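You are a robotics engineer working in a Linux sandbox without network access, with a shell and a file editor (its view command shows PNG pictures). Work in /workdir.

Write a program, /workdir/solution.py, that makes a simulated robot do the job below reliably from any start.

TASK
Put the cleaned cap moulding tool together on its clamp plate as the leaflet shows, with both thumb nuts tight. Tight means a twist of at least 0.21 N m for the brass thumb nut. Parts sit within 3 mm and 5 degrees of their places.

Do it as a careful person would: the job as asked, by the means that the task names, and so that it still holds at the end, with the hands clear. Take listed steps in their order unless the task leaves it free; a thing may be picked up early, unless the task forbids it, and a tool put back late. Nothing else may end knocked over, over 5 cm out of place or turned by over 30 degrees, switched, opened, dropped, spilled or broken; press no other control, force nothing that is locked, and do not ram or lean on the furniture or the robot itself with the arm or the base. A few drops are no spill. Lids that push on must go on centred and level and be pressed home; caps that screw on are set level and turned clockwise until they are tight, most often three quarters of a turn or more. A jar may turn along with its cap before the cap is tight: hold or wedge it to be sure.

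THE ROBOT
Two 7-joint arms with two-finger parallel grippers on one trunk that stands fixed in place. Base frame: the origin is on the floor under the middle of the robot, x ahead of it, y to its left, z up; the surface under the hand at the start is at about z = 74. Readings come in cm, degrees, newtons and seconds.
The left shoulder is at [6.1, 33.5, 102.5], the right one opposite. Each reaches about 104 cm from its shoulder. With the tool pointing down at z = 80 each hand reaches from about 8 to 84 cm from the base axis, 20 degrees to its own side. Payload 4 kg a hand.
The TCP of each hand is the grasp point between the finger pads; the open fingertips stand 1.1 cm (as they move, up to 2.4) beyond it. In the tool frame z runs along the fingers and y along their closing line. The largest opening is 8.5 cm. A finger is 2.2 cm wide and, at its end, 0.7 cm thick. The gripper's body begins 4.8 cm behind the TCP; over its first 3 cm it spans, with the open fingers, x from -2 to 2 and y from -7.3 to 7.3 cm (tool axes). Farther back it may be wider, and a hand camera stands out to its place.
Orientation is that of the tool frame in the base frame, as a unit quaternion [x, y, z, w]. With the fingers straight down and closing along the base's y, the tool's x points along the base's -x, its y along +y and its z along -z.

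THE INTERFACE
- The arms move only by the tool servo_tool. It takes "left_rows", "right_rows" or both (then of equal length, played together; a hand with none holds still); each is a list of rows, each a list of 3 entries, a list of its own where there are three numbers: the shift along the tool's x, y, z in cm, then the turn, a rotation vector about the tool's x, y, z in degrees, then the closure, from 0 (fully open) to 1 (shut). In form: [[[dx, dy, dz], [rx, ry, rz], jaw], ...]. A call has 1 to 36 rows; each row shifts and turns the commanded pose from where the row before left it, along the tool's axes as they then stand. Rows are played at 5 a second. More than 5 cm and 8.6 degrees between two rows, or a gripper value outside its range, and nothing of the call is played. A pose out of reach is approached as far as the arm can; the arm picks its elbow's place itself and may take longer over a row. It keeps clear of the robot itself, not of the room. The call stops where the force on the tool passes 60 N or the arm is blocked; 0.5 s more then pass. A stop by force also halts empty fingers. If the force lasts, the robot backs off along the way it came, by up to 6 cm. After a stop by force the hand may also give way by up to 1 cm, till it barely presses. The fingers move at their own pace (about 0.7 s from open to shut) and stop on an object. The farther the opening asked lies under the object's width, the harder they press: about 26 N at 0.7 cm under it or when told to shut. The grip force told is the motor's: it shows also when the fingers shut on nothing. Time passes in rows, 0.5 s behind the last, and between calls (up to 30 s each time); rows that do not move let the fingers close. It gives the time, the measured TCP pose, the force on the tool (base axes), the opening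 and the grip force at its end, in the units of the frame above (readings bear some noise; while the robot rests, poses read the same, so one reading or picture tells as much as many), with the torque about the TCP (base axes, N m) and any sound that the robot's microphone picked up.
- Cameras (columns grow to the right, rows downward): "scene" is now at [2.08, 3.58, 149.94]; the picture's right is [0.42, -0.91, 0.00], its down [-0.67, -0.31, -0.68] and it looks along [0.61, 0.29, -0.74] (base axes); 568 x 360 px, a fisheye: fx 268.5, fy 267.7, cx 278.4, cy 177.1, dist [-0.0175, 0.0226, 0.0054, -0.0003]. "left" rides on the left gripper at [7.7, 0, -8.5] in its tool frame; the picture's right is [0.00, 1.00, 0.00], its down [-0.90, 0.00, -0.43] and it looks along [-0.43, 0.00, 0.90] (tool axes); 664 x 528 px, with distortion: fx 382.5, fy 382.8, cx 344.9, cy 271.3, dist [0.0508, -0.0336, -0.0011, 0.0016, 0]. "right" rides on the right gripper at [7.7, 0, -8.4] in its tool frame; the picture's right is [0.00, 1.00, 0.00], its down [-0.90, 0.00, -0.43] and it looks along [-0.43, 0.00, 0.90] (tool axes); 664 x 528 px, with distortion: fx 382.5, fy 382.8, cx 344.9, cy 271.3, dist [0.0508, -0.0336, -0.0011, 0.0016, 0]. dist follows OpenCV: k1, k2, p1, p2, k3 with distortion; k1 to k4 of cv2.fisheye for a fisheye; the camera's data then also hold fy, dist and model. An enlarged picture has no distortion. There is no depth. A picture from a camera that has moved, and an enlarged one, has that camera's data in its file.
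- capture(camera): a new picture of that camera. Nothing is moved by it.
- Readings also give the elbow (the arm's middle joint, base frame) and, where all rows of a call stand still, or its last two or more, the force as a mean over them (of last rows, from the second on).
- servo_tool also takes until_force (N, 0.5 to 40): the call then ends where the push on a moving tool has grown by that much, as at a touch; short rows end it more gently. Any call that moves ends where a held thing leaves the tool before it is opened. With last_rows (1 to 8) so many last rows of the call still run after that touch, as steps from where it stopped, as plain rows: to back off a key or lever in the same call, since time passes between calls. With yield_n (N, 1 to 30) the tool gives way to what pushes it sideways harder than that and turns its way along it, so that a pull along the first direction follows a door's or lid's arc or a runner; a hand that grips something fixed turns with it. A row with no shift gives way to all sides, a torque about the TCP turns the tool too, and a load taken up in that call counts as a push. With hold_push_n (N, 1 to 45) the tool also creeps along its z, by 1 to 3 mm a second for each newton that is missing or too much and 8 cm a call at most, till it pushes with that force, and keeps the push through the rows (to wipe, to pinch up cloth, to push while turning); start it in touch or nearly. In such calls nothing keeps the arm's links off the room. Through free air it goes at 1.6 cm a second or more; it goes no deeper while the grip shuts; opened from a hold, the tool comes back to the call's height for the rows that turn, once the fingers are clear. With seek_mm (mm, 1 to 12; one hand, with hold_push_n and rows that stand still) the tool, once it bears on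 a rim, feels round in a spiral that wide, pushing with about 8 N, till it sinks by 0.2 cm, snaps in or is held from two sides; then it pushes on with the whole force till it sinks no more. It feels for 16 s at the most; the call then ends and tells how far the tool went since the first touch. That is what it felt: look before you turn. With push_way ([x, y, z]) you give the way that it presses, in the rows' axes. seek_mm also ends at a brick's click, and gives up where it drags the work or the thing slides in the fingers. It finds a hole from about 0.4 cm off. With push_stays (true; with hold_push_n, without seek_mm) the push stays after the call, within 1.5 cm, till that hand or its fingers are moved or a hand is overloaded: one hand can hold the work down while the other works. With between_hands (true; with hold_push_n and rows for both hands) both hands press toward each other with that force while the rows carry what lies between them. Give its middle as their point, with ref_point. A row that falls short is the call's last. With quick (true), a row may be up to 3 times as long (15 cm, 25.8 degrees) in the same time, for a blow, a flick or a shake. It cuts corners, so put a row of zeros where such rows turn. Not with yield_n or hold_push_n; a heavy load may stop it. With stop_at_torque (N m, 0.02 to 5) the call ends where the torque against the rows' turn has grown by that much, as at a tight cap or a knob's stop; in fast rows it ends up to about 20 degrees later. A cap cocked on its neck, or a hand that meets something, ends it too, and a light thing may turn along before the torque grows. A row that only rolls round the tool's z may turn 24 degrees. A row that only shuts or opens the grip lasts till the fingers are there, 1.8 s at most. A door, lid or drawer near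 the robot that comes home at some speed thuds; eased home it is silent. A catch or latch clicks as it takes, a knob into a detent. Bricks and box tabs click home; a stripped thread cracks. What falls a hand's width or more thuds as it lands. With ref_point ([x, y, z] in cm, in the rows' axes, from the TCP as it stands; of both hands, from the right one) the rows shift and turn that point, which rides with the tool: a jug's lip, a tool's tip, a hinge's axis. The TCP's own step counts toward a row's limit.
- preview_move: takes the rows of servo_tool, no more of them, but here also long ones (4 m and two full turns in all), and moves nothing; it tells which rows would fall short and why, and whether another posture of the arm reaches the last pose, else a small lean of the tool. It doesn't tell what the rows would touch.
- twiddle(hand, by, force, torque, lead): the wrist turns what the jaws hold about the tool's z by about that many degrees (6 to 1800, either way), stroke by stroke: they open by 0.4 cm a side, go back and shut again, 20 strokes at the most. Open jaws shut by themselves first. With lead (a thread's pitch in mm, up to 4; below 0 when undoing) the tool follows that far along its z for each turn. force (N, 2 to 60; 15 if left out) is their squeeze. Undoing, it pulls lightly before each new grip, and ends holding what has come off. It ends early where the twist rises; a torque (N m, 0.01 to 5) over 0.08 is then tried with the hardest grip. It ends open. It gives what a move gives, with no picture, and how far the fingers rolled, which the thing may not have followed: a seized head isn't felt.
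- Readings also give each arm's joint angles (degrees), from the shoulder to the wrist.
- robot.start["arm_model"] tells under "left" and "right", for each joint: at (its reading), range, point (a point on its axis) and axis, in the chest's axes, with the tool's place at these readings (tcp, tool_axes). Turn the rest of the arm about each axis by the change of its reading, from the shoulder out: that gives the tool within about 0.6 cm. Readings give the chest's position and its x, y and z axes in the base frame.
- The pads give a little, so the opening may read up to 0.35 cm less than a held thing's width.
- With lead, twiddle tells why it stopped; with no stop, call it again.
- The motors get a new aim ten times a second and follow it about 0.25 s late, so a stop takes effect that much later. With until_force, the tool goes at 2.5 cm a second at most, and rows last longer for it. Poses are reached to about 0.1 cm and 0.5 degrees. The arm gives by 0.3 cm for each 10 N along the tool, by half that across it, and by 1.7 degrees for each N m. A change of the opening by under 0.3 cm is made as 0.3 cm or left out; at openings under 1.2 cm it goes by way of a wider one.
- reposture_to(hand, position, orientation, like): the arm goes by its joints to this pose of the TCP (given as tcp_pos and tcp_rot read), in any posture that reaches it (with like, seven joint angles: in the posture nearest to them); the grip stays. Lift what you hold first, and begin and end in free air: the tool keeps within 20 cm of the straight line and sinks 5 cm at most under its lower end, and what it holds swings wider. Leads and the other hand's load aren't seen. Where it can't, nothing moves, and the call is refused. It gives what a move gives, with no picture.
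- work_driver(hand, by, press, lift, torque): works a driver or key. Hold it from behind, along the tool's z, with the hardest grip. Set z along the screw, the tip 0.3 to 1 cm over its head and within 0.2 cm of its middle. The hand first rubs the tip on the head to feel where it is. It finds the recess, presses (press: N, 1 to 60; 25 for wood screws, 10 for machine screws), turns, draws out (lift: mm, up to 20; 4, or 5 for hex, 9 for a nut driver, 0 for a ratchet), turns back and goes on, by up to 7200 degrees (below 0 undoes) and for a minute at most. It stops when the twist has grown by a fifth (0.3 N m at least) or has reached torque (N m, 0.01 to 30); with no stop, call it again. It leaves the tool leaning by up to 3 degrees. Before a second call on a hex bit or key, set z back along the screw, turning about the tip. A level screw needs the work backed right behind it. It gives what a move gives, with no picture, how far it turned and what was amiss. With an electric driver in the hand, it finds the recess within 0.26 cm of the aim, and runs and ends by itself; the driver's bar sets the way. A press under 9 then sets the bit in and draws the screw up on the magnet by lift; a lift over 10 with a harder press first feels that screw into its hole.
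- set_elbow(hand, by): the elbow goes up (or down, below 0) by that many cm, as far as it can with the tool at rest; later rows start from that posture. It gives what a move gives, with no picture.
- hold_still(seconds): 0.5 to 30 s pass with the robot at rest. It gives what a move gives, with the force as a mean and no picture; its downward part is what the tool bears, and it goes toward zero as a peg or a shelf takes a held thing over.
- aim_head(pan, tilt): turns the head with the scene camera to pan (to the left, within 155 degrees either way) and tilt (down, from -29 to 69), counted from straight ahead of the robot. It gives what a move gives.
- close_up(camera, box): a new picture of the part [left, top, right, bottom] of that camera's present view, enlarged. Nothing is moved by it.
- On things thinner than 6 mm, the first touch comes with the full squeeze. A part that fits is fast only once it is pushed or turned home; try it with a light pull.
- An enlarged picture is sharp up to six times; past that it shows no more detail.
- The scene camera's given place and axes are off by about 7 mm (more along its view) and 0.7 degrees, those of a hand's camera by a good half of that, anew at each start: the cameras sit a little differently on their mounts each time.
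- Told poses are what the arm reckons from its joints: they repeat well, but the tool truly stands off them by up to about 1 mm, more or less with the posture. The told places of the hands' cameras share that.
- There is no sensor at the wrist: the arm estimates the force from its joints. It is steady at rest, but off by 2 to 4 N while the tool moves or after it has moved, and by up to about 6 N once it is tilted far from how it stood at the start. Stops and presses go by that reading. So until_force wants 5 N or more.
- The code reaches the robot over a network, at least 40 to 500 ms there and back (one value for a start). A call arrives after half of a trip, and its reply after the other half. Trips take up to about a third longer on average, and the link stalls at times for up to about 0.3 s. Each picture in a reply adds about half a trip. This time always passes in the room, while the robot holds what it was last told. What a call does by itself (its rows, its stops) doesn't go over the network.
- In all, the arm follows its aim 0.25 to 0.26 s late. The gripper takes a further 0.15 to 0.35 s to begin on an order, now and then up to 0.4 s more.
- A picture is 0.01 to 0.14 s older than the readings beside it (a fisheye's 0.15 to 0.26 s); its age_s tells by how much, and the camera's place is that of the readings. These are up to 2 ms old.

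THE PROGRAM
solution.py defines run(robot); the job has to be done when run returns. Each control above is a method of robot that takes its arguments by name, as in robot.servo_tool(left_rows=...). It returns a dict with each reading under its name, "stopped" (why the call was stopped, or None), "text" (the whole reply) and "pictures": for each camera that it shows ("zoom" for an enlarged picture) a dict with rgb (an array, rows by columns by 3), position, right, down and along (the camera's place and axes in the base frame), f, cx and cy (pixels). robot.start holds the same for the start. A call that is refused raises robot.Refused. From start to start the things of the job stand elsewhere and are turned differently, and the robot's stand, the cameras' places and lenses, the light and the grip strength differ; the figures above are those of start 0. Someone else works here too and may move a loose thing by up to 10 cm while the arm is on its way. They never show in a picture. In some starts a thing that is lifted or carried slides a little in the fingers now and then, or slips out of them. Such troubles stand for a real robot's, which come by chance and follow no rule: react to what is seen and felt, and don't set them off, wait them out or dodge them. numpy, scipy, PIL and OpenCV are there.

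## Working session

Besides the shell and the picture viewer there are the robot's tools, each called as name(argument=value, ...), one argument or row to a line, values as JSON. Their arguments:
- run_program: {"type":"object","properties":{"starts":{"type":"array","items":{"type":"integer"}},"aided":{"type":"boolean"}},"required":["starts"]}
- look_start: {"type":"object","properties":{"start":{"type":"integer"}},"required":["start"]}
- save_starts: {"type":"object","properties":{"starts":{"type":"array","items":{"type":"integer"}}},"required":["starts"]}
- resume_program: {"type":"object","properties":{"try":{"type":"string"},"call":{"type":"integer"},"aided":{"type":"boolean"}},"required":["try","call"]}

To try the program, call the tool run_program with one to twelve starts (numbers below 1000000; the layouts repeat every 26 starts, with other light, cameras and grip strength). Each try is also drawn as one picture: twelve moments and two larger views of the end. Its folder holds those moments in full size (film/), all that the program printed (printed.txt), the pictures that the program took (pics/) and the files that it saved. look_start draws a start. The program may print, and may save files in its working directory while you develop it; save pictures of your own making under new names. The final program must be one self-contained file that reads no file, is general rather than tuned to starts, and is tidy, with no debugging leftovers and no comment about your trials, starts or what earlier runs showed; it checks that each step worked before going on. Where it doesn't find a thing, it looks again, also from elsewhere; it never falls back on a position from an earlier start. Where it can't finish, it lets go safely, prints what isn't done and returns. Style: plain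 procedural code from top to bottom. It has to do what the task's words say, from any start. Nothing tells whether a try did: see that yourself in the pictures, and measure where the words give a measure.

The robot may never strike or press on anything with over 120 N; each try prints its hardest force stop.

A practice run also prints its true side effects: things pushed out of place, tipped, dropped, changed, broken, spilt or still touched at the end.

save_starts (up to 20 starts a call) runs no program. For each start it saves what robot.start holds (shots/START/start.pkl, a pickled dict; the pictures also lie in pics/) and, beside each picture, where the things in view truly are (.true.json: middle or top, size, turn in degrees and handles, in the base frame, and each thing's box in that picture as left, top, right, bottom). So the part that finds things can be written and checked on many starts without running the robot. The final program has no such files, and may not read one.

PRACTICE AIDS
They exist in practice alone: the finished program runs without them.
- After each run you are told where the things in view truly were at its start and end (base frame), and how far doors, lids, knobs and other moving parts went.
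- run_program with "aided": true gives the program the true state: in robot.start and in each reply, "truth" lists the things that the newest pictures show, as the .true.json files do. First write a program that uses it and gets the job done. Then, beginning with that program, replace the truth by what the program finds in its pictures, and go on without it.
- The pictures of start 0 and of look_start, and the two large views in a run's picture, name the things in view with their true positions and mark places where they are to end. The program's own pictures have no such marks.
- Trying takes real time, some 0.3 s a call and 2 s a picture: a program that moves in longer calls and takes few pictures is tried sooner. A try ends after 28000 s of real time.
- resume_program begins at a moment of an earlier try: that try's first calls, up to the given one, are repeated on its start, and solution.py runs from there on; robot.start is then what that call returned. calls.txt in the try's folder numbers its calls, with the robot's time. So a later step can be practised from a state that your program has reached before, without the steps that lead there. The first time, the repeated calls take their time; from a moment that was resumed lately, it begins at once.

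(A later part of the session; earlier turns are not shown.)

```bash
cd /workdir; cat src/b_vision.py src/c_survey.py
```

```text
# ----------------------------------------------------------------- pictures


def told_pose(picture):
    axes = np.array([picture["right"], picture["down"], picture["along"]]).T
    return pose(picture["position"], Rotation.from_matrix(axes).as_rotvec(degrees=True))


def make_view(picture, hand, tool, gap):
    """Undistort a picture of a hand's camera and prepare its edges."""
    rgb, f = picture["rgb"], picture["f"]
    centre = np.array([picture["cx"], picture["cy"]])
    if "dist" in picture:
        lens = np.array([[f, 0, centre[0]], [0, picture["fy"], centre[1]], [0, 0, 1]])
        ideal = np.array([[f, 0, centre[0]], [0, f, centre[1]], [0, 0, 1]])
        maps = cv2.initUndistortRectifyMap(lens, np.array(picture["dist"], float), None, ideal,
                                           rgb.shape[1::-1], cv2.CV_32FC1)
        rgb = cv2.remap(rgb, *maps, cv2.INTER_LINEAR, borderMode=cv2.BORDER_REPLICATE)
    return with_edges(Record(hand=hand, tool=tool, gap=gap, told=told_pose(picture)), rgb, f, centre)


def shrunk(view, point):
    """A small copy of a view, for a rough search around that point."""
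    factor = min(1, 25 / scale_at(view, point))
    rgb = cv2.resize(view.rgb, None, fx=factor, fy=factor, interpolation=cv2.INTER_AREA)
    return with_edges(view, rgb, view.f * factor, (view.centre + 0.5) * factor - 0.5)


def with_edges(view, rgb, f, centre):
    soft = cv2.GaussianBlur(np.sqrt(rgb.astype(np.float32) / 255), (0, 0), 0.9)
    dx, dy = (cv2.Sobel(soft, cv2.CV_32F, *order, scale=0.125) for order in ((1, 0), (0, 1)))
    power = (dx * dx + dy * dy).sum(2)
    faint = 3 * np.sqrt(np.median(power[:300:3, ::3])) + 0.002
    # Edge directions as doubled angles, so that dark-to-light and light-to-dark agree.
    field = np.dstack([(dx * dx - dy * dy).sum(2), 2 * (dx * dy).sum(2)])
    field /= (power + faint ** 2)[..., None]
    return Record(hand=view.hand, tool=view.tool, gap=view.gap, told=view.told, f=f, centre=centre,
                  rgb=rgb, soft=soft, field=field.astype(np.float32), faint=faint, labels=None)


def camera_of(view):
    return view.told @ view.hand.mount


def project(view, points):
    local = carry(inverse(camera_of(view)), points)
    return view.centre + view.f * local[..., :2] / np.maximum(local[..., 2:], 0.5)


def scale_at(view, point):
    """Pixels for each cm at that point."""
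    return view.f / np.linalg.norm(point - camera_of(view)[:3, 3])


def in_frame(view, pixels, margin=4):
    return np.all((pixels > margin) & (pixels < np.array(view.rgb.shape[1::-1]) - 1 - margin), -1)


def sample(image, pixels):
    pixels = pixels.astype(np.float32)
    return cv2.remap(image, pixels[..., 0], pixels[..., 1], cv2.INTER_LINEAR)


def tints_of(rgb):
    red, green, blue = np.moveaxis(np.log(rgb.astype(np.float32) + 6), -1, 0)
    return np.stack([red - green, blue - green, green], -1)


def mat_tint(views):
    """The colour of the green mat in these views, which serves as the white balance."""
    tints = np.vstack([tints_of(view.rgb[:300:4, ::4]).reshape(-1, 3) for view in views])
    return np.median(tints[(tints[:, 0] < -0.04) & (tints[:, 1] < 0.04) & (tints[:, 2] > 4)], 0)


def labels_of(view):
    """The nearest tint for each pixel; the hand's own fingers count as unseen."""
    if view.labels is None:
        tints = tints_of(view.soft ** 2 * 255) - view.hand.white
        weights = np.float32([1, 1, 0.15])
        errors = [(((tints - np.float32(tint)) * weights) ** 2).sum(2) for tint in TINTS.values()]
        view.labels = np.argmin(errors, axis=0).astype(np.uint8)
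        for block in hand_blocks(view.gap)[:8] + [(-2, 2, -7.5, 7.5, -6, -4.3)]:
            spans = [(a - 0.2, b + 0.2) for a, b in zip(block[::2], block[1::2])]
            corners = np.stack(np.meshgrid(*spans), -1).reshape(-1, 3)
            pixels = project(view, carry(view.tool, corners)).astype(np.int32)
            cv2.fillConvexPoly(view.labels, cv2.convexHull(pixels), UNSEEN)
    return view.labels


def label_at(view, points):
    pixels = project(view, points)
    inside = in_frame(view, pixels)
    x, y = np.where(inside[..., None], np.round(pixels), 0).astype(int).T
    return np.where(inside, labels_of(view)[y, x].T, UNSEEN)


# ------------------------------------------------- fitting models to pictures


def seen_edges(view, items, blockers):
    """The edge points and tangents of the things, less those that are hidden in this view."""
    eye = camera_of(view)[:3, 3]
    scale = scale_at(view, middle(items[0]))
    spacing = max(0.1, 4 / scale, items[0].shape.radius / 30)
    points, tangents = joined([edges(item, eye, spacing, item.shape.bevel * scale > 4)
                               for item in items])
    keep = in_frame(view, project(view, points))
    points, tangents = points[keep], tangents[keep]
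    if not len(points):
        return points, tangents
    rays = eye - points
    rays /= np.linalg.norm(rays, axis=1)[:, None]
    steps = np.geomspace(0.06, 12, 40)
    probes = (points[:, None] + rays[:, None] * steps[:, None]).reshape(-1, 3)
    hidden = (distances(items + blockers, probes, 0.1) < -0.012).reshape(len(points), -1).any(1)
    return points[~hidden], tangents[~hidden]


def normals_of(view, points, tangents):
    pixels = project(view, points)
    along = project(view, points + 0.01 * tangents) - pixels
    along /= np.linalg.norm(along, axis=1)[:, None] + 1e-9
    return pixels, along[:, ::-1] * (-1, 1)


def pixel_slopes(view, points):
    """How the pixel of each point changes as the point moves: points by 2 by 3."""
    camera = camera_of(view)
    local = carry(inverse(camera), points)
    across = camera[:3, :2].T[None] - (local[:, :2] / local[:, 2:])[..., None] * camera[:3, 2]
    return across * (view.f / local[:, 2])[:, None, None]


def edge_scores(view, points, tangents, shifts):
    """For each shift of the points, the sum of their agreement with the picture's edges."""
    pixels, normals = normals_of(view, points, tangents)
    doubled = np.c_[normals[:, 0] ** 2 - normals[:, 1] ** 2, 2 * normals[:, 0] * normals[:, 1]]
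    tried = pixels + (shifts @ pixel_slopes(view, points).reshape(-1, 3).T).reshape(len(shifts), -1, 2)
    return sample(view.field, tried).reshape(len(shifts), -1) @ doubled.astype(np.float32).ravel()


def edge_offsets(view, points, tangents, reach):
    """For each point, the offset in pixels to the picture's nearest clear edge across it.

    Also gives how that offset changes as the point moves, and whether an edge was found.
    """
    pixels, normals = normals_of(view, points, tangents)
    steps = np.arange(-reach - 2, reach + 3)
    across = pixels[:, None] + normals[:, None] * steps[:, None]
    along = (normals[:, ::-1] * (1, -1))[:, None]
    profile = sum(sample(view.soft, across + step * along) for step in (-1.2, 0, 1.2)) / 3
    slope = np.linalg.norm(profile[:, 2:] - profile[:, :-2], axis=2) / 2
    before, here, after = slope[:, :-2], slope[:, 1:-1], slope[:, 2:]
    nearness = np.exp(-2 * (steps[2:-2] / reach) ** 2)
    merit = np.where((here >= before) & (here > after), here / (here + 2 * view.faint) * nearness, 0)
    best = np.arange(len(points)), merit.argmax(1)
    bend = np.minimum(before[best] - 2 * here[best] + after[best], -1e-6)
    offsets = steps[2:-2][best[1]] + 0.5 * (before[best] - after[best]) / bend
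    found = (merit[best] > 0) & (here[best] > 0.7 * view.faint) & in_frame(view, pixels, reach + 3)
    slopes = np.einsum("ni,nij->nj", normals, pixel_slopes(view, points))
    return np.where(found, offsets, 0), slopes, found


def edge_terms(view, points, tangents, reach):
    """Offsets and slopes of edge_offsets, weighted for a robust least-squares step."""
    offsets, slopes, found = edge_offsets(view, points, tangents, reach)
    noise = 0.3 + 0.006 * scale_at(view, points.mean(0))
    weights = found / (1 + (offsets / max(noise, reach / 4)) ** 2) * min(1, 40 / len(points))
    weights = np.sqrt(weights) / noise
    return offsets * weights, slopes * weights[:, None]


def twist_slopes(slopes, points, centre):
    """Slopes for a shift and for a turn in degrees about the centre."""
    return np.c_[slopes, np.radians(np.cross(points - centre, slopes))]


def twist(values, centre):
    return pose(centre + values[:3], values[3:]) @ pose(-centre)


def quality(views, curves, change):
    """The mean agreement of the curves, moved by that change, with the pictures' edges."""
    total = sum(edge_scores(view, carry(change, points), tangents @ change[:3, :3].T, np.zeros((1, 3)))[0]
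                for view, (points, tangents) in zip(views, curves) if len(points))
    return float(total / (10 + sum(len(points) for points, _ in curves)))


def blockers_in(view, blockers):
    return list(blockers) + finger_things(view.tool, view.gap)


def refine(views, items, slack, blockers=(), reach=0.1, frame=None):
    """Fit a rigid group of things to the pictures' edges; gives its change of pose and the quality.

    The slack is how far it may plausibly move: along and about x, y and z of the frame.
    """
    centre, values = middle(items[0]), np.zeros(6)
    axes = np.eye(6) if frame is None else np.kron(np.eye(2), frame[:3, :3])
    stiffness = axes @ np.diag(1 / np.array(slack, float) ** 2) @ axes.T
    curves = [seen_edges(view, items, blockers_in(view, blockers)) for view in views]
    for narrowing in (1, 1, 0.7, 0.5, 0.4, 0.3, 0.3):
        change = twist(values, centre)
        matrix, vector = stiffness.copy(), -stiffness @ values
        for view, (points, tangents) in zip(views, curves):
            if len(points) > 5:
                points = carry(change, points)
                pixels = max(2, round(reach * narrowing * scale_at(view, centre)))
                offsets, slopes = edge_terms(view, points, tangents @ change[:3, :3].T, pixels)
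                slopes = twist_slopes(slopes, points, centre + values[:3])
                matrix += slopes.T @ slopes
                vector += slopes.T @ offsets
        values += np.linalg.solve(matrix, vector)
    change = twist(values, centre)
    return change, quality(views, curves, change)


def grid(spans, step):
    """Shifts on a grid that reaches so far along x, y and z."""
    axes = [np.arange(-int(span / step), int(span / step) + 1) * step for span in spans]
    return np.stack(np.meshgrid(*axes), -1).reshape(-1, 3)


def best_shift(views, items, shifts, blockers=()):
    """The shift at which the things agree best with the pictures, and that agreement."""
    scores, count = np.zeros(len(shifts)), 10
    for view in views:
        points, tangents = seen_edges(view, items, list(blockers))
        if view.labels is not None and len(points):
            keep = label_at(view, points) != UNSEEN
            points, tangents = points[keep], tangents[keep]
        if len(points):
            stride = 1 + len(points) // 300
            scores += stride * edge_scores(view, points[::stride], tangents[::stride], shifts)
            count += len(points)
    return shifts[scores.argmax()], scores.max() / count


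# --------------------------------------------------- finding things on the bench

MAP_CORNER, MAP_CELL, MAP_SIZE = np.array([14.0, -72.0]), 0.25, (344, 576)
SURE, LIKELY = 0.58, 0.3  # merit of a match
SPACER = 0.8  # the plates wait on spacers of this height
LEAFLET_LEAN = 24


def map_point(cell):
    return MAP_CORNER + MAP_CELL * np.asarray(cell)


def tint_map(views, tint, level, known=()):
    """From above, on a plane at that level: the share of the views that show the tint there.

    What the known things cover of that tint is left out.
    """
    shown, seen = np.zeros((2, *MAP_SIZE[::-1]), np.float32)
    corners = np.float32([(0, 0), (40, 0), (40, 40), (0, 40)])
    outlines = [hull(item) for item in known
                if item.name == "leaflet" or tint in (item.shape.tint, "shade")]
    for view in views:
        labels = labels_of(view).copy()
        for points in outlines:
            points = points[carry(inverse(camera_of(view)), points)[:, 2] > 4]
            if len(points) > 2:
                polygon = cv2.convexHull(project(view, points).astype(np.int32))
                cv2.fillConvexPoly(labels, polygon, UNSEEN)
                cv2.polylines(labels, [polygon], True, UNSEEN, 7)
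        square = np.float32(corners + (camera_of(view)[:2, 3] - MAP_CORNER) / MAP_CELL - 20)
        pixels = np.float32(project(view, np.c_[map_point(square), np.full(4, level)]))
        labels = cv2.warpPerspective(labels, cv2.getPerspectiveTransform(square, pixels), MAP_SIZE,
                                     flags=cv2.INTER_NEAREST | cv2.WARP_INVERSE_MAP, borderValue=UNSEEN)
        shown += labels == LABEL[tint]
        seen += labels != UNSEEN
    return shown / (seen + 0.7)


def patches(views, shape, level, count, known):
    """The places and headings where a patch of the shape's colour and size stands out most."""
    share = tint_map(views, shape.tint, level, known)
    half = shape.half if shape.size else np.full(2, 0.85 * shape.tiers[-1][0])
    inner = np.maximum(2 * np.round(half / MAP_CELL - 0.5) + 1, 3).astype(int)
    outer = inner + 6
    side = int(np.hypot(*MAP_SIZE))
    best, heading = np.full(share.shape, -1, np.float32), np.zeros(share.shape)
    for angle in np.arange(0, 180, min(5, 40 / half.max())) if shape.size else [0]:
        turn = cv2.getRotationMatrix2D(tuple(np.array(MAP_SIZE) / 2), float(angle), 1)
        turn[:, 2] += (side - np.array(MAP_SIZE)) // 2
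        turned = cv2.warpAffine(share, turn, (side, side))
        within, around = (cv2.boxFilter(turned, -1, tuple(size.tolist()), normalize=False)
                          for size in (inner, outer))
        merit = within / inner.prod() - 0.7 * (around - within) / (outer.prod() - inner.prod())
        merit = cv2.warpAffine(merit, turn, MAP_SIZE, flags=cv2.INTER_LINEAR | cv2.WARP_INVERSE_MAP)
        heading[merit > best] = angle
        best = np.maximum(best, merit)
    found = []
    while len(found) < count and best.max() > 0.08:
        row, column = np.unravel_index(best.argmax(), best.shape)
        found.append(pose((*map_point((column, row)), level), (0, 0, heading[row, column])))
        cv2.circle(best, (int(column), int(row)), int(max(6, half.max() / MAP_CELL)), -1, -1)
    return found


def views_of(views, item, count=4):
    """The views that show most of a thing, nearest first."""
    points = hull(item)
    shares = [np.mean(label_at(view, points) != UNSEEN) for view in views]
    ranked = sorted(zip(shares, views), key=lambda both: -both[0] * scale_at(both[1], middle(item)))
    return [view for share, view in ranked[:count] if share > 0.4]


def tint_share(views, item):
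    """How much of the thing's top shows its own colour. A holder's top is the mat's colour."""
    shape = item.shape
    points = grid((*shape.half, shape.height / 2), min(shape.half.min() / 5, 0.3))
    points = carry(item.at, points + UP * shape.height / 2)
    points = points[distance(item, points) < -0.03]
    points = points[points[:, 2] > points[:, 2].max() - 0.35]
    labels = np.concatenate([label_at(view, points) for view in views])
    own = [LABEL[shape.tint]] + [LABEL["mat"]] * (shape.tint == "shade")
    return np.isin(labels, own).sum() / (1 + np.sum(labels != UNSEEN))


def levels_under(job, place, shape):
    """The heights of the surfaces that a part at this place may rest on."""
    levels = [job.table]
    for item in [job.mat] + job.assembly + [part for part in job.loose if part.shape.size]:
        local = np.abs(carry(inverse(item.at), place)[:2]) - item.shape.half
        if item.shape.size and local.max() < shape.half.min() + 0.5:
            if item is job.mat and local.max() < -shape.radius - 0.5:
                levels = []
            levels.append(item.at[2, 3] + item.shape.height)
    return levels + ([job.table + 1.2 + SPACER] if shape.half[0] > 5 else [])


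def stances(shape, upright):
    """The orientations in which to look for a part: the upright ones, or all the others."""
    if shape.size and upright:
        step = 12 / shape.half.max()
        return [spin(angle) for angle in np.arange(-2, 2.1) * step / 2]
    if shape.size:
        tips = [(180, 0, 0)] if shape.half[0] > 5 else [(90, 0, 0), (0, 90, 0)]
        return [spin(angle) @ pose(turn=tip) for tip in tips for angle in range(0, 180, 4)]
    if upright:
        return [np.eye(4)] + ([] if shape.two_way else [pose(turn=(180, 0, 0))])
    leans = (18, 35, 50, 68, 88) + (() if shape.two_way else (104, 130))
    return [spin(angle) @ pose(turn=(0, lean, 0)) for lean in leans for angle in range(0, 360, 15)]


def holders_of(job, item):
    """The holder that a part stands in, as a list of one or none."""
    return [holder for holder in job.around if holder.shape.tint == "shade"
            and np.linalg.norm(holder.at[:3, 3] - item.at[:3, 3]) < 0.7]


def match(job, views, name, patch, upright):
    """The best pose for that part at a patch, with its merit, or None."""
    shape, tried = SHAPES[name], []
    centred = pose(-UP * shape.height / 2)
    views = views_of(views, thing(name, patch @ pose(-UP * shape.height)))
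    if not views:
        return None
    span = 1.0 if upright else 0.8 + shape.radius / 3
    shifts = grid((span, span, 0), 0.12)
    for level in levels_under(job, patch[:3, 3], shape):
        for stance in stances(shape, upright):
            item = thing(name, patch @ stance @ centred)
            item.at = resting(item, level)
            shift, score = best_shift(views, [item] + holders_of(job, item), shifts)
            tried.append((score, thing(name, shifted(item.at, shift))))
    best = None
    for _, item in sorted(tried, key=lambda both: -both[0])[:2 if upright else 6]:
        rise, lean = (0.02, 0.002) if upright or shape.size else (0.1, 6)
        for _ in range(1 if upright else 2):
            change, score = refine(views, [item] + holders_of(job, item),
                                   (0.3, 0.3, rise, lean, lean, 3), reach=0.25)
            item.at = change @ item.at
        item.score, item.share = score, tint_share(views, item)
        item.merit = score * min(1, 0.3 + 1.4 * item.share) * (1.1 if upright else 1)
        if best is None or item.merit > best.merit:
            best = item
    return best


def find(job, views, name, count, others):
    """Up to so many parts of that name, clear of the other things, the surest first."""
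    shape, found = SHAPES[name], []
    level = job.table + 1.1 + shape.height * (0.5 if shape.tint == "shade" else 0.9)
    candidates = [pose((*holder.at[:2, 3], level)) for holder in job.around
                  if (name, holder.name) == ("ejector pin", "pin holder")]
    candidates += [patch for patch in patches(views, shape, level, 3 * count + 8, others)
                   if cv2.pointPolygonTest(job.bench, patch[:2, 3].tolist(), False) > 0]
    for upright in (True, False) if shape.grip else (True,):
        tries = 20 if upright else count + 2
        for patch in candidates:
            sure = [item for item in found if item.merit > SURE]
            spot = carry(patch, [(0, 0, -0.3), (0, 0, -shape.height / 2)])
            if len(sure) < count and tries and distances(others + sure, spot, 1).max() > 0.35:
                tries -= 1
                item = match(job, views, name, patch, upright)
                if item and item.merit > LIKELY and distances(others, hull(item), 1).min() > -0.25:
                    found = [other for other in found if other.merit > item.merit or apart(item, other)]
                    found += [item] * all(apart(item, other) for other in found)
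    return sorted(found, key=lambda item: -item.merit)[:count]


def apart(item, other):
    return np.linalg.norm(middle(item) - middle(other)) > 1.5


def find_bench(views, table):
    """The outline of the table top, as far as it was seen."""
    plain = sum(tint_map(views, tint, table) for tint in ("mat", "wood")) > 0.5
    plain = cv2.morphologyEx(plain.astype(np.uint8), cv2.MORPH_OPEN, np.ones((7, 7)))
    return cv2.convexHull(np.float32(map_point(np.argwhere(plain)[:, ::-1])))


def find_mat(views, table):
    green = tint_map(views, "mat", table + 1.2) + tint_map(views, "shade", table + 1.2) > 0.5
    green = cv2.morphologyEx(green.astype(np.uint8), cv2.MORPH_OPEN, np.ones((3, 3)))
    count, parts, sizes, _ = cv2.connectedComponentsWithStats(green)
    cells = np.argwhere(np.isin(parts, [n for n in range(1, count) if sizes[n, 4] > 400]))
    centre, (a, b), angle = cv2.minAreaRect(np.float32(cells[:, ::-1]))
    return thing("mat", pose((*map_point(centre), table), (0, 0, angle if a > b else angle + 90)))


def find_leaflet(job, views):
    """The leaflet, from the white strip where it stands behind the mat, as a list of one or none."""
    back = job.mat.at @ spin(0 if job.mat.at[0, 1] > 0 else 180)
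    cells = np.moveaxis(np.mgrid[:MAP_SIZE[1], :MAP_SIZE[0]][::-1], 0, -1)
    x, y = np.moveaxis((map_point(cells) - back[:2, 3]) @ back[:2, :2], -1, 0)
    behind = np.abs(y - job.mat.shape.half[1] - 6.5) < 6
    white = behind & (tint_map(views, "steel", job.table) > 0.45)
    white = cv2.morphologyEx(white.astype(np.uint8), cv2.MORPH_CLOSE, np.ones((5, 5)))
    count, parts, sizes, _ = cv2.connectedComponentsWithStats(white)
    merits = [sizes[n, 4] * (abs(x[parts == n].mean()) < 25) for n in range(1, count)]
    if max(merits, default=0) < 500:
        return []
    sheet = parts == 1 + np.argmax(merits)
    foot = np.percentile(y[sheet], 1.5)
    ends = np.percentile(x[sheet & (y < foot + 1.5)], (1, 99))
    return [thing("leaflet", back @ pose((ends.mean(), foot, 0), (-LEAFLET_LEAN, 0, 0)))]


def find_cloth(job, views):
    """Large blue heaps beside the mat, covered by stepped mounds."""
    blue = (tint_map(views, "blue", job.table + 2) > 0.5).astype(np.uint8)
    depth = cv2.distanceTransform(cv2.morphologyEx(blue, cv2.MORPH_CLOSE, np.ones((3, 3))),
                                  cv2.DIST_L2, 5) * MAP_CELL
    mounds = []
    while len(mounds) < 14 and depth.max() > 2:
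        row, column = np.unravel_index(depth.argmax(), depth.shape)
        radius, place = float(depth[row, column]), (*map_point((column, row)), job.table)
        cv2.circle(depth, (int(column), int(row)), int(0.7 * radius / MAP_CELL), 0, -1)
        if distance(job.mat, np.array([place]))[0] > 1:
            tiers = [(radius - inset, 0, top) for inset, top in ((0.3, 2), (1.5, 4.5), (4, 7), (7, 9.5))
                     if radius > inset + 0.4]
            mounds.append(thing("cloth", pose(place), solid("blue", tiers=tiers)))
    return mounds


def align_on_fingers(hand, views):
    """Shift a hand camera's mount so that the fingertips appear where they are."""
    for span, step in ((0.9, 0.075), (0.2, 0.025)):
        shifts, scores = grid((span, span, span), step), 0
        for view in views:
            points, tangents = fingertip_edges(view.gap)
            axes = view.tool[:3, :3]
            scores += edge_scores(view, carry(view.tool, points), tangents @ axes.T, shifts @ axes.T)
        seen = views[0].tool[:3, :3] @ shifts[np.argmax(scores)]
        hand.mount = hand.mount @ pose(-seen @ camera_of(views[0])[:3, :3])


def calibrate(hands, views, landmarks):
    """Solve together for both cameras' mounts and for the places of the landmarks."""
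    size = 6 * (len(hands) + len(landmarks))
    slack = [0.5] * 6 * len(hands) + [2, 2, 2, 0.005, 0.005, 3] * len(landmarks)
    for reach in (8, 7, 6, 5, 4, 3, 3, 2, 2):
        matrix, vector = np.diag(1 / np.array(slack) ** 2), np.zeros(size)
        for view in views:
            points, tangents = fingertip_edges(view.gap)
            curves = [(None, carry(view.tool, points), tangents @ view.tool[:3, :3].T)]
            curves += [(number, *seen_edges(view, [item], blockers_in(view, [])))
                       for number, item in enumerate(landmarks, len(hands))]
            camera, own = camera_of(view), 6 * hands.index(view.hand)
            for number, points, tangents in curves:
                if len(points) < 30:
                    continue
                offsets, slopes = edge_terms(view, points, tangents, reach)
                rows = np.zeros((len(points), size))
                in_base = -twist_slopes(slopes, points, camera[:3, 3])
                rows[:, own:own + 6] = in_base @ np.kron(np.eye(2), camera[:3, :3])
                if number:
                    centre = middle(landmarks[number - len(hands)])
                    rows[:, 6 * number:6 * number + 6] = twist_slopes(slopes, points, centre)
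                matrix += rows.T @ rows
                vector += rows.T @ offsets
        steps = np.linalg.solve(matrix, vector).reshape(-1, 6)
        for hand, step in zip(hands, steps):
            hand.mount = hand.mount @ pose(step[:3], step[3:])
        for item, step in zip(landmarks, steps[len(hands):]):
            item.at = twist(step, middle(item)) @ item.at
```

```bash
cd /workdir; cat src/d_motion.py src/e_plan.py
```

```text
# ------------------------------------------------------------------- moving

DOWN = pose(turn=(0, 180, 0))
SHOULDER, UPPER_ARM, FOREARM, WRIST = np.array([6.07, 33.5, 0]), 42.08, 31.43, 30.95
FULL_GAP = 8.5
HEADROOM = 1.4  # kept between what travels and what stands on the bench


class Trouble(Exception):
    """A step did not go as planned."""


def hand_pose(position, angles):
    """The tool's pose for a yaw, tilt and roll. A positive tilt raises the camera's side."""
    turn = Rotation.from_euler("ZYX", angles, degrees=True)
    return pose(position, turn.as_rotvec(degrees=True)) @ DOWN


def coordinates(hand, tool):
    """Position, yaw, tilt and roll of the tool, the yaw counted within the wrist's range."""
    yaw, tilt, roll = Rotation.from_matrix((tool @ DOWN)[:3, :3]).as_euler("ZYX", degrees=True)
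    x, y, _ = carry(tool, -WRIST * UP) - hand.shoulder
    heading = np.degrees(np.arctan2(y, x))
    return np.r_[tool[:3, 3], heading + hand.side * (hand.side * (yaw - heading) % 360), tilt, roll]


def strain(hand, tool):
    """How near the arm comes to its limits with the tool here: 0 at ease, 1 at a limit."""
    arm = carry(tool, -WRIST * UP) - hand.shoulder
    reach = np.linalg.norm(arm)
    if not 25 < reach < UPPER_ARM + FOREARM:
        return 9.0
    way = arm / reach
    along = (UPPER_ARM ** 2 - FOREARM ** 2 + reach ** 2) / (2 * reach)
    up = (UP - way * way[2]) / np.hypot(*way[:2])
    elbow = along * way + np.sqrt(UPPER_ARM ** 2 - along ** 2) * up
    x, y, z = (arm - elbow) / FOREARM @ tool[:3, :3]
    bend, roll = np.degrees([np.arctan2(np.hypot(x, y), z), abs(np.arctan2(y, x))])
    return max(0, (reach - 67) / 6, (42 - reach) / 10, (roll - 115) / 45,
               (bend - 95) / 18, (45 - bend) / 27)


def read(job, reply):
    """Take over the readings of a reply, and give the reason if its call was stopped."""
    for hand in job.hands:
        turn = Rotation.from_quat(reply[hand.name + "_tcp_rot"]).as_rotvec(degrees=True)
        hand.tool = pose(reply[hand.name + "_tcp_pos"], turn)
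        hand.gap = reply[hand.name + "_finger_gap"]
        hand.force = np.array(reply[hand.name + "_ft_force"])
        hand.elbow = np.array(reply[hand.name + "_elbow"])
        if hand.held:
            hand.held.at = hand.tool @ hand.hold
    return reply["stopped"]


def play(job, hand, poses, **options):
    """Take the tool through these poses; gives the reason if it was stopped on the way.

    Rows count from the commanded pose, so that is tracked as the hand's aim.
    """
    for first in range(0, len(poses), 36):
        stretch = poses[first:first + 36]
        steps = [inverse(a) @ b for a, b in zip([hand.aim] + stretch, stretch)]
        options[hand.name + "_rows"] = [[step[:3, 3].tolist(), turn_of(step).tolist(), hand.jaw]
                                        for step in steps]
        stopped = read(job, job.robot.servo_tool(**options))
        drift = inverse(stretch[-1]) @ hand.tool
        if stopped or np.linalg.norm(drift[:3, 3]) > 0.2 or np.linalg.norm(turn_of(drift)) > 0.7:
            hand.aim = hand.tool
        else:
            gain = 0.3 * (len(stretch) > 2)
            hand.aim = stretch[-1] @ pose(gain * drift[:3, 3], gain * turn_of(drift))
        if hand.held and (hand.gap < hand.width - 0.6 or "left the tool" in (stopped or "")):
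            lost, hand.held = hand.held, None
            job.last_seen[lost.name] = middle(lost)
            raise Trouble(f"the {lost.name} slipped out of the fingers")
        if stopped:
            return stopped
    return None


def between(start, end, step):
    """Coordinates from just after the start to the end, no farther apart than one row may go."""
    way = end - start
    count = int(max(np.linalg.norm(way[:3]) / step, np.abs(way[3:]).sum() / 8) + 1)
    return [start + way * number / count for number in range(1, count + 1)]


def poses_of(path):
    return [hand_pose(point[:3], point[3:]) for point in path]


def glide(job, hand, goal, step, **options):
    """Move the tool straight to the goal, so many cm a row."""
    path = between(coordinates(hand, hand.aim), coordinates(hand, goal), step)
    return play(job, hand, poses_of(path), **options)


def set_gap(job, hand, gap):
    hand.jaw = float(np.clip(1 - gap / FULL_GAP, 0, 1))
    play(job, hand, [hand.aim])


def standing(job):
    """Everything that the hands must keep clear of."""
    table = thing("table", pose((60, 0, job.table - 4)), solid("wood", (120, 240, 4)))
    return [table, job.mat or table] + job.assembly + job.loose + job.around


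def body(item):
    """Points spread over a thing, also across its faces."""
    inner = grid((*item.shape.half, 0), 0.8)
    faces = carry(item.at, np.vstack([inner + UP * 0.05, inner + UP * (item.shape.height - 0.05)]))
    return np.vstack([hull(item), faces[distance(item, faces) < 0]])


def headroom(points, things):
    """How far the points must be raised to pass over the things."""
    lift = 0.0
    while (short := HEADROOM - distances(things, points + UP * lift, HEADROOM).min()) > 0.05:
        lift += max(short, 0.5)
    return lift


def route(job, hand, corners, extra):
    """A path over the bench by way of these corners, clear of all that is known to stand there.

    Away from its ends it also passes over low things that are not known, and by so much extra.
    """
    points, things = hand_points(hand.gap)[::2], standing(job)
    if hand.held:
        points = np.vstack([points, body(thing(hand.held.name, hand.hold))])
    track = [corners[0]]
    for corner in corners[1:]:
        track += between(track[-1], corner, 3.0 if hand.held else 4.0)
    track, needed = np.array(track), []
    for point, tool in zip(track, poses_of(track)):
        there = carry(tool, points)
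        lift = headroom(there, things)
        if min(np.linalg.norm(point[:2] - end[:2]) for end in track[[0, -1]]) > 2.5:
            lift = max(lift, job.table + (4.2 if hand.held else 8.5) - there[:, 2].min()) + extra
        needed.append(point[2] + lift)
    ridge = np.minimum(np.maximum.accumulate(needed), np.maximum.accumulate(needed[::-1])[::-1])
    track[:, 2] = np.maximum(ridge, np.maximum(np.r_[ridge[1:], 0], np.r_[0, ridge[:-1]]))
    path = between(corners[0], track[0], 1.0)
    for point in track[1:]:
        path += between(path[-1], point, 4.8)
    return poses_of(path + between(path[-1], np.r_[track[-1, :2], needed[-1], track[-1, 3:]], 1.5))


def hover(job, hand, goal):
    """Bring the tool to the goal, or to as little above it as keeps everything clear."""
    for extra in (0, 4, 8):
        start, end = coordinates(hand, hand.aim), coordinates(hand, goal)
        nearer = (start + end) / 2
        nearer[:2] = (2 * nearer[:2] + (40, 25 * hand.side)) / 3
        path = route(job, hand, [start, end], extra)
        if max(strain(hand, tool) for tool in path) > 1.1:
            path = min(path, route(job, hand, [start, nearer, end], extra),
                       key=lambda path: sum(max(strain(hand, tool) - 1, 0) for tool in path))
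        stopped = play(job, hand, path)
        if not stopped:
            return
    raise Trouble(f"the {hand.name} arm was stopped: {stopped}")


def take_turn(job, hand):
    """Park the other hand at its own side of the bench, so that this one can work."""
    for other in job.hands:
        if other is not hand and not other.parked:
            park(job, other)
    hand.parked = False


def park(job, hand):
    hover(job, hand, hand_pose((45, 45 * hand.side, job.table + 26), (90 * hand.side, 0, 0)))
    hand.parked = True


def look(job, hand, points=None):
    """A view from the hand's camera, enlarged around these points if they fill little of it."""
    size, box = np.array(hand.lens["rgb"].shape[1::-1]), None
    if points is not None:
        local = carry(inverse(hand.tool @ hand.eye @ hand.mount), points)
        pixels = (hand.lens["cx"], hand.lens["cy"]) + hand.lens["f"] * local[:, :2] / local[:, 2:]
        half = size / 2 * max(np.max((np.ptp(pixels, axis=0) + 40) / size), 1 / 5)
        centre = np.clip((pixels.min(0) + pixels.max(0)) / 2, half + 1, size - half - 1)
        if half[0] < 0.36 * size[0]:
            box = np.r_[centre - half, centre + half].astype(int).tolist()
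    if box:
        picture = job.robot.close_up(camera=hand.name, box=box)["pictures"]["zoom"]
    else:
        picture = job.robot.capture(camera=hand.name)["pictures"][hand.name]
    return make_view(picture, hand, hand.tool, hand.gap)


# ----------------------------------------------------------- choosing a grip

SPARE = 1.0  # the fingers come and go this much wider than the part
TILTS = (-40, 55)  # of the tool about the closing line, within which the hand clears the bench


def grips(item):
    """Ways to hold a part, the best first: the tool's pose in its frame, the width and a cost."""
    shape, found = item.shape, []
    foot, top = shape.grip
    deepest = min(top - foot - 0.17, 2.2)
    sides = [(0, 2 * shape.half[1]), (90, 2 * shape.half[0])]
    if shape.tiers:
        sides = [(0, 2 * next(r for r, low, high in shape.tiers if low < top - 0.1 < high))]
    for (quarter, width), tilt, share in product(sides, range(-170, 181, 10), (1, 0.75, 0.5)):
        if width + SPARE > FULL_GAP or share * deepest < 0.6 or abs(tilt) == 90:
            continue
        # The leading corner of the pads goes on the part's axis, so far into the band.
        turned = hand_pose((0, 0, 0), (quarter, tilt, 0))
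        from_top = np.sign(-turned[2, 2])
        inward = -from_top * turned[2, :3]
        centre = np.array([np.clip(inward[0], -0.6, 0.6), 0, tip_depth(width) - PAD_CORNER])
        lead = (np.array([np.copysign(PAD_HALF, inward[0]), 0, tip_depth(width)]) - centre) @ inward
        level = (top if from_top > 0 else foot) - from_top * (share * deepest - lead)
        slant = min(abs(tilt), 180 - abs(tilt))
        found.append(Record(at=pose(UP * level) @ turned @ pose(-centre), width=width, tilt=tilt,
                            cost=(slant / 25) ** 2 + 2.5 * (1 - share)))
    return sorted(found, key=lambda grip: grip.cost)


def spins(item):
    """The turns about its own axis that leave a part looking the same."""
    return [spin(angle) for angle in range(0, 360, 180 if item.shape.size else 15)]


def best_place(hand, grip, places, rise, things, limit):
    """Among these poses of a part, the one where the hand has most ease and room, with its cost.

    The hand must also reach so much higher. Gives no pose if all cost more than the limit.
    """
    options, best = [], None
    for place, cost in places:
        tool = place @ grip.at
        tilt, roll = np.degrees(np.arcsin(np.clip(tool[2, :2], -1, 1)))
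        if tool[2, 2] < 0 and TILTS[0] - 1 < tilt < TILTS[1] + 1 and abs(roll) < 20:
            worst = max(strain(hand, tool), strain(hand, shifted(tool, UP * rise)))
            away = np.linalg.norm(turn_of(inverse(tool) @ hand_pose((0, 0, 0), (90 * hand.side, 0, 0))))
            if worst < 1:
                options.append((cost + 2 * worst ** 2 + (roll / 5) ** 2 + away / 400, place))
    points = np.vstack([hand_points(grip.width + SPARE), hand_points(grip.width, 4)])
    for cost, place in sorted(options, key=lambda both: both[0]):
        if cost >= limit:
            break
        there = carry(place @ grip.at, points)
        if distances(things, there, 0.1).min() > 0.07:
            beside = distances(things, there + UP * 0.7, 0.8).min()
            cost += 5 * (0.8 - beside) ** 2
            if beside > 0.15 and cost < limit:
                best, limit = place, cost
    return best, limit


def plan(job, item, goals, rise, limit, upright_hand=False):
    """The cheapest way to take a part to one of the goals (pose and cost), or None."""
    best, things = None, without(standing(job), item)
    sources = [(item.at @ turn, 0) for turn in spins(item)]
    for grip in grips(item):
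        if grip.cost >= limit or (upright_hand and grip.tilt):
            continue
        if distance(thing(item.name, inverse(grip.at)), hand_points(grip.width + 0.1)).min() < 0:
            continue
        for hand in job.hands:
            room = limit - grip.cost - 0.2 * hand.parked
            source, taking = best_place(hand, grip, sources, 5, things, room)
            if source is not None:
                goal, putting = best_place(hand, grip, goals, rise, things, room - taking)
                if goal is not None:
                    limit -= room - taking - putting
                    best = Record(hand=hand, grip=grip, goal=goal, cost=limit,
                                  source=inverse(item.at) @ source, frame=job.assembly[0].at)
    return best


def free_spots(job, item):
    """Level places with room for the part and the fingers, those handiest for both hands first."""
    things, spots = without(standing(job)[2:], item), []
    frame = job.assembly[0].at
    outline = body(thing(item.name, np.eye(4)))
    for shift in grid((24, 24, 0), 2.0):
        place = shifted(frame, shift)
        edge = distance(job.mat, np.array([[*place[:2, 3], job.table + 0.6]]))[0]
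        corners = np.abs(carry(inverse(job.mat.at) @ place, outline))[:, :2] - job.mat.shape.half
        inside = cv2.pointPolygonTest(job.bench, place[:2, 3].tolist(), True)
        if corners.max() < -2.5 or (corners.max(1).min() > 3.5 and inside > 7):
            place[2, 3] = job.table + job.mat.shape.height * (edge < 0)
            room = distances(things, carry(place, outline), 5).min()
            if room > 2.5:
                spots.append((np.hypot(place[0, 3] - 48, place[1, 3] / 2) - 3 * room, place))
    return [place for _, place in sorted(spots, key=lambda both: both[0])]


def rests(item, spot, leans):
    """Poses in which a part may be let go at that spot, each with a cost."""
    goals = []
    for lean in sorted({*leans, *np.negative(leans)}):
        tipped = thing(item.name, pose(turn=(0, lean, 0)) @ pose(-UP * item.shape.height / 2))
        goals += [(spot @ turn @ resting(tipped, 0), (lean % 90 and abs(lean)) / 12)
                  for turn in spins(item)]
    return goals


def safe_leans(shape):
    """The leans from which a part falls back on its foot."""
    tipping = np.degrees(np.arctan2(shape.tiers[0][0] if shape.tiers else 0, shape.height / 2))
    return [lean for lean in (0, 10, 20) if lean <= 0.4 * tipping]


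def plan_relay(job, item):
    """A way to set a part down in a handier place or the right way up, or None.

    A part that stands on its head is laid on its side first.
    """
    leans = [90] if lean_of(item.at) > 120 else safe_leans(item.shape)
    spots = [spot for spot in free_spots(job, item)
             if lean_of(item.at) > 10 or np.linalg.norm(spot[:2, 3] - item.at[:2, 3]) > 5]
    for spot in spots[:60:6]:
        move = plan(job, item, rests(item, spot, leans), 4, 16)
        if move:
            return move
    return None


def plan_rest(job, hand):
    """A pose in which the held part can be set down, as it now sits in the fingers, or None."""
    item, grip = hand.held, Record(at=inverse(hand.hold), width=hand.width)
    spots = free_spots(job, item)[:90:3]
    for leans in (safe_leans(item.shape), [30, 60, 90, 120, 150, 180]):
        for spot in spots:
            goal, _ = best_place(hand, grip, rests(item, spot, leans), 4, standing(job), 99)
            if goal is not None:
                return goal
    return None
```

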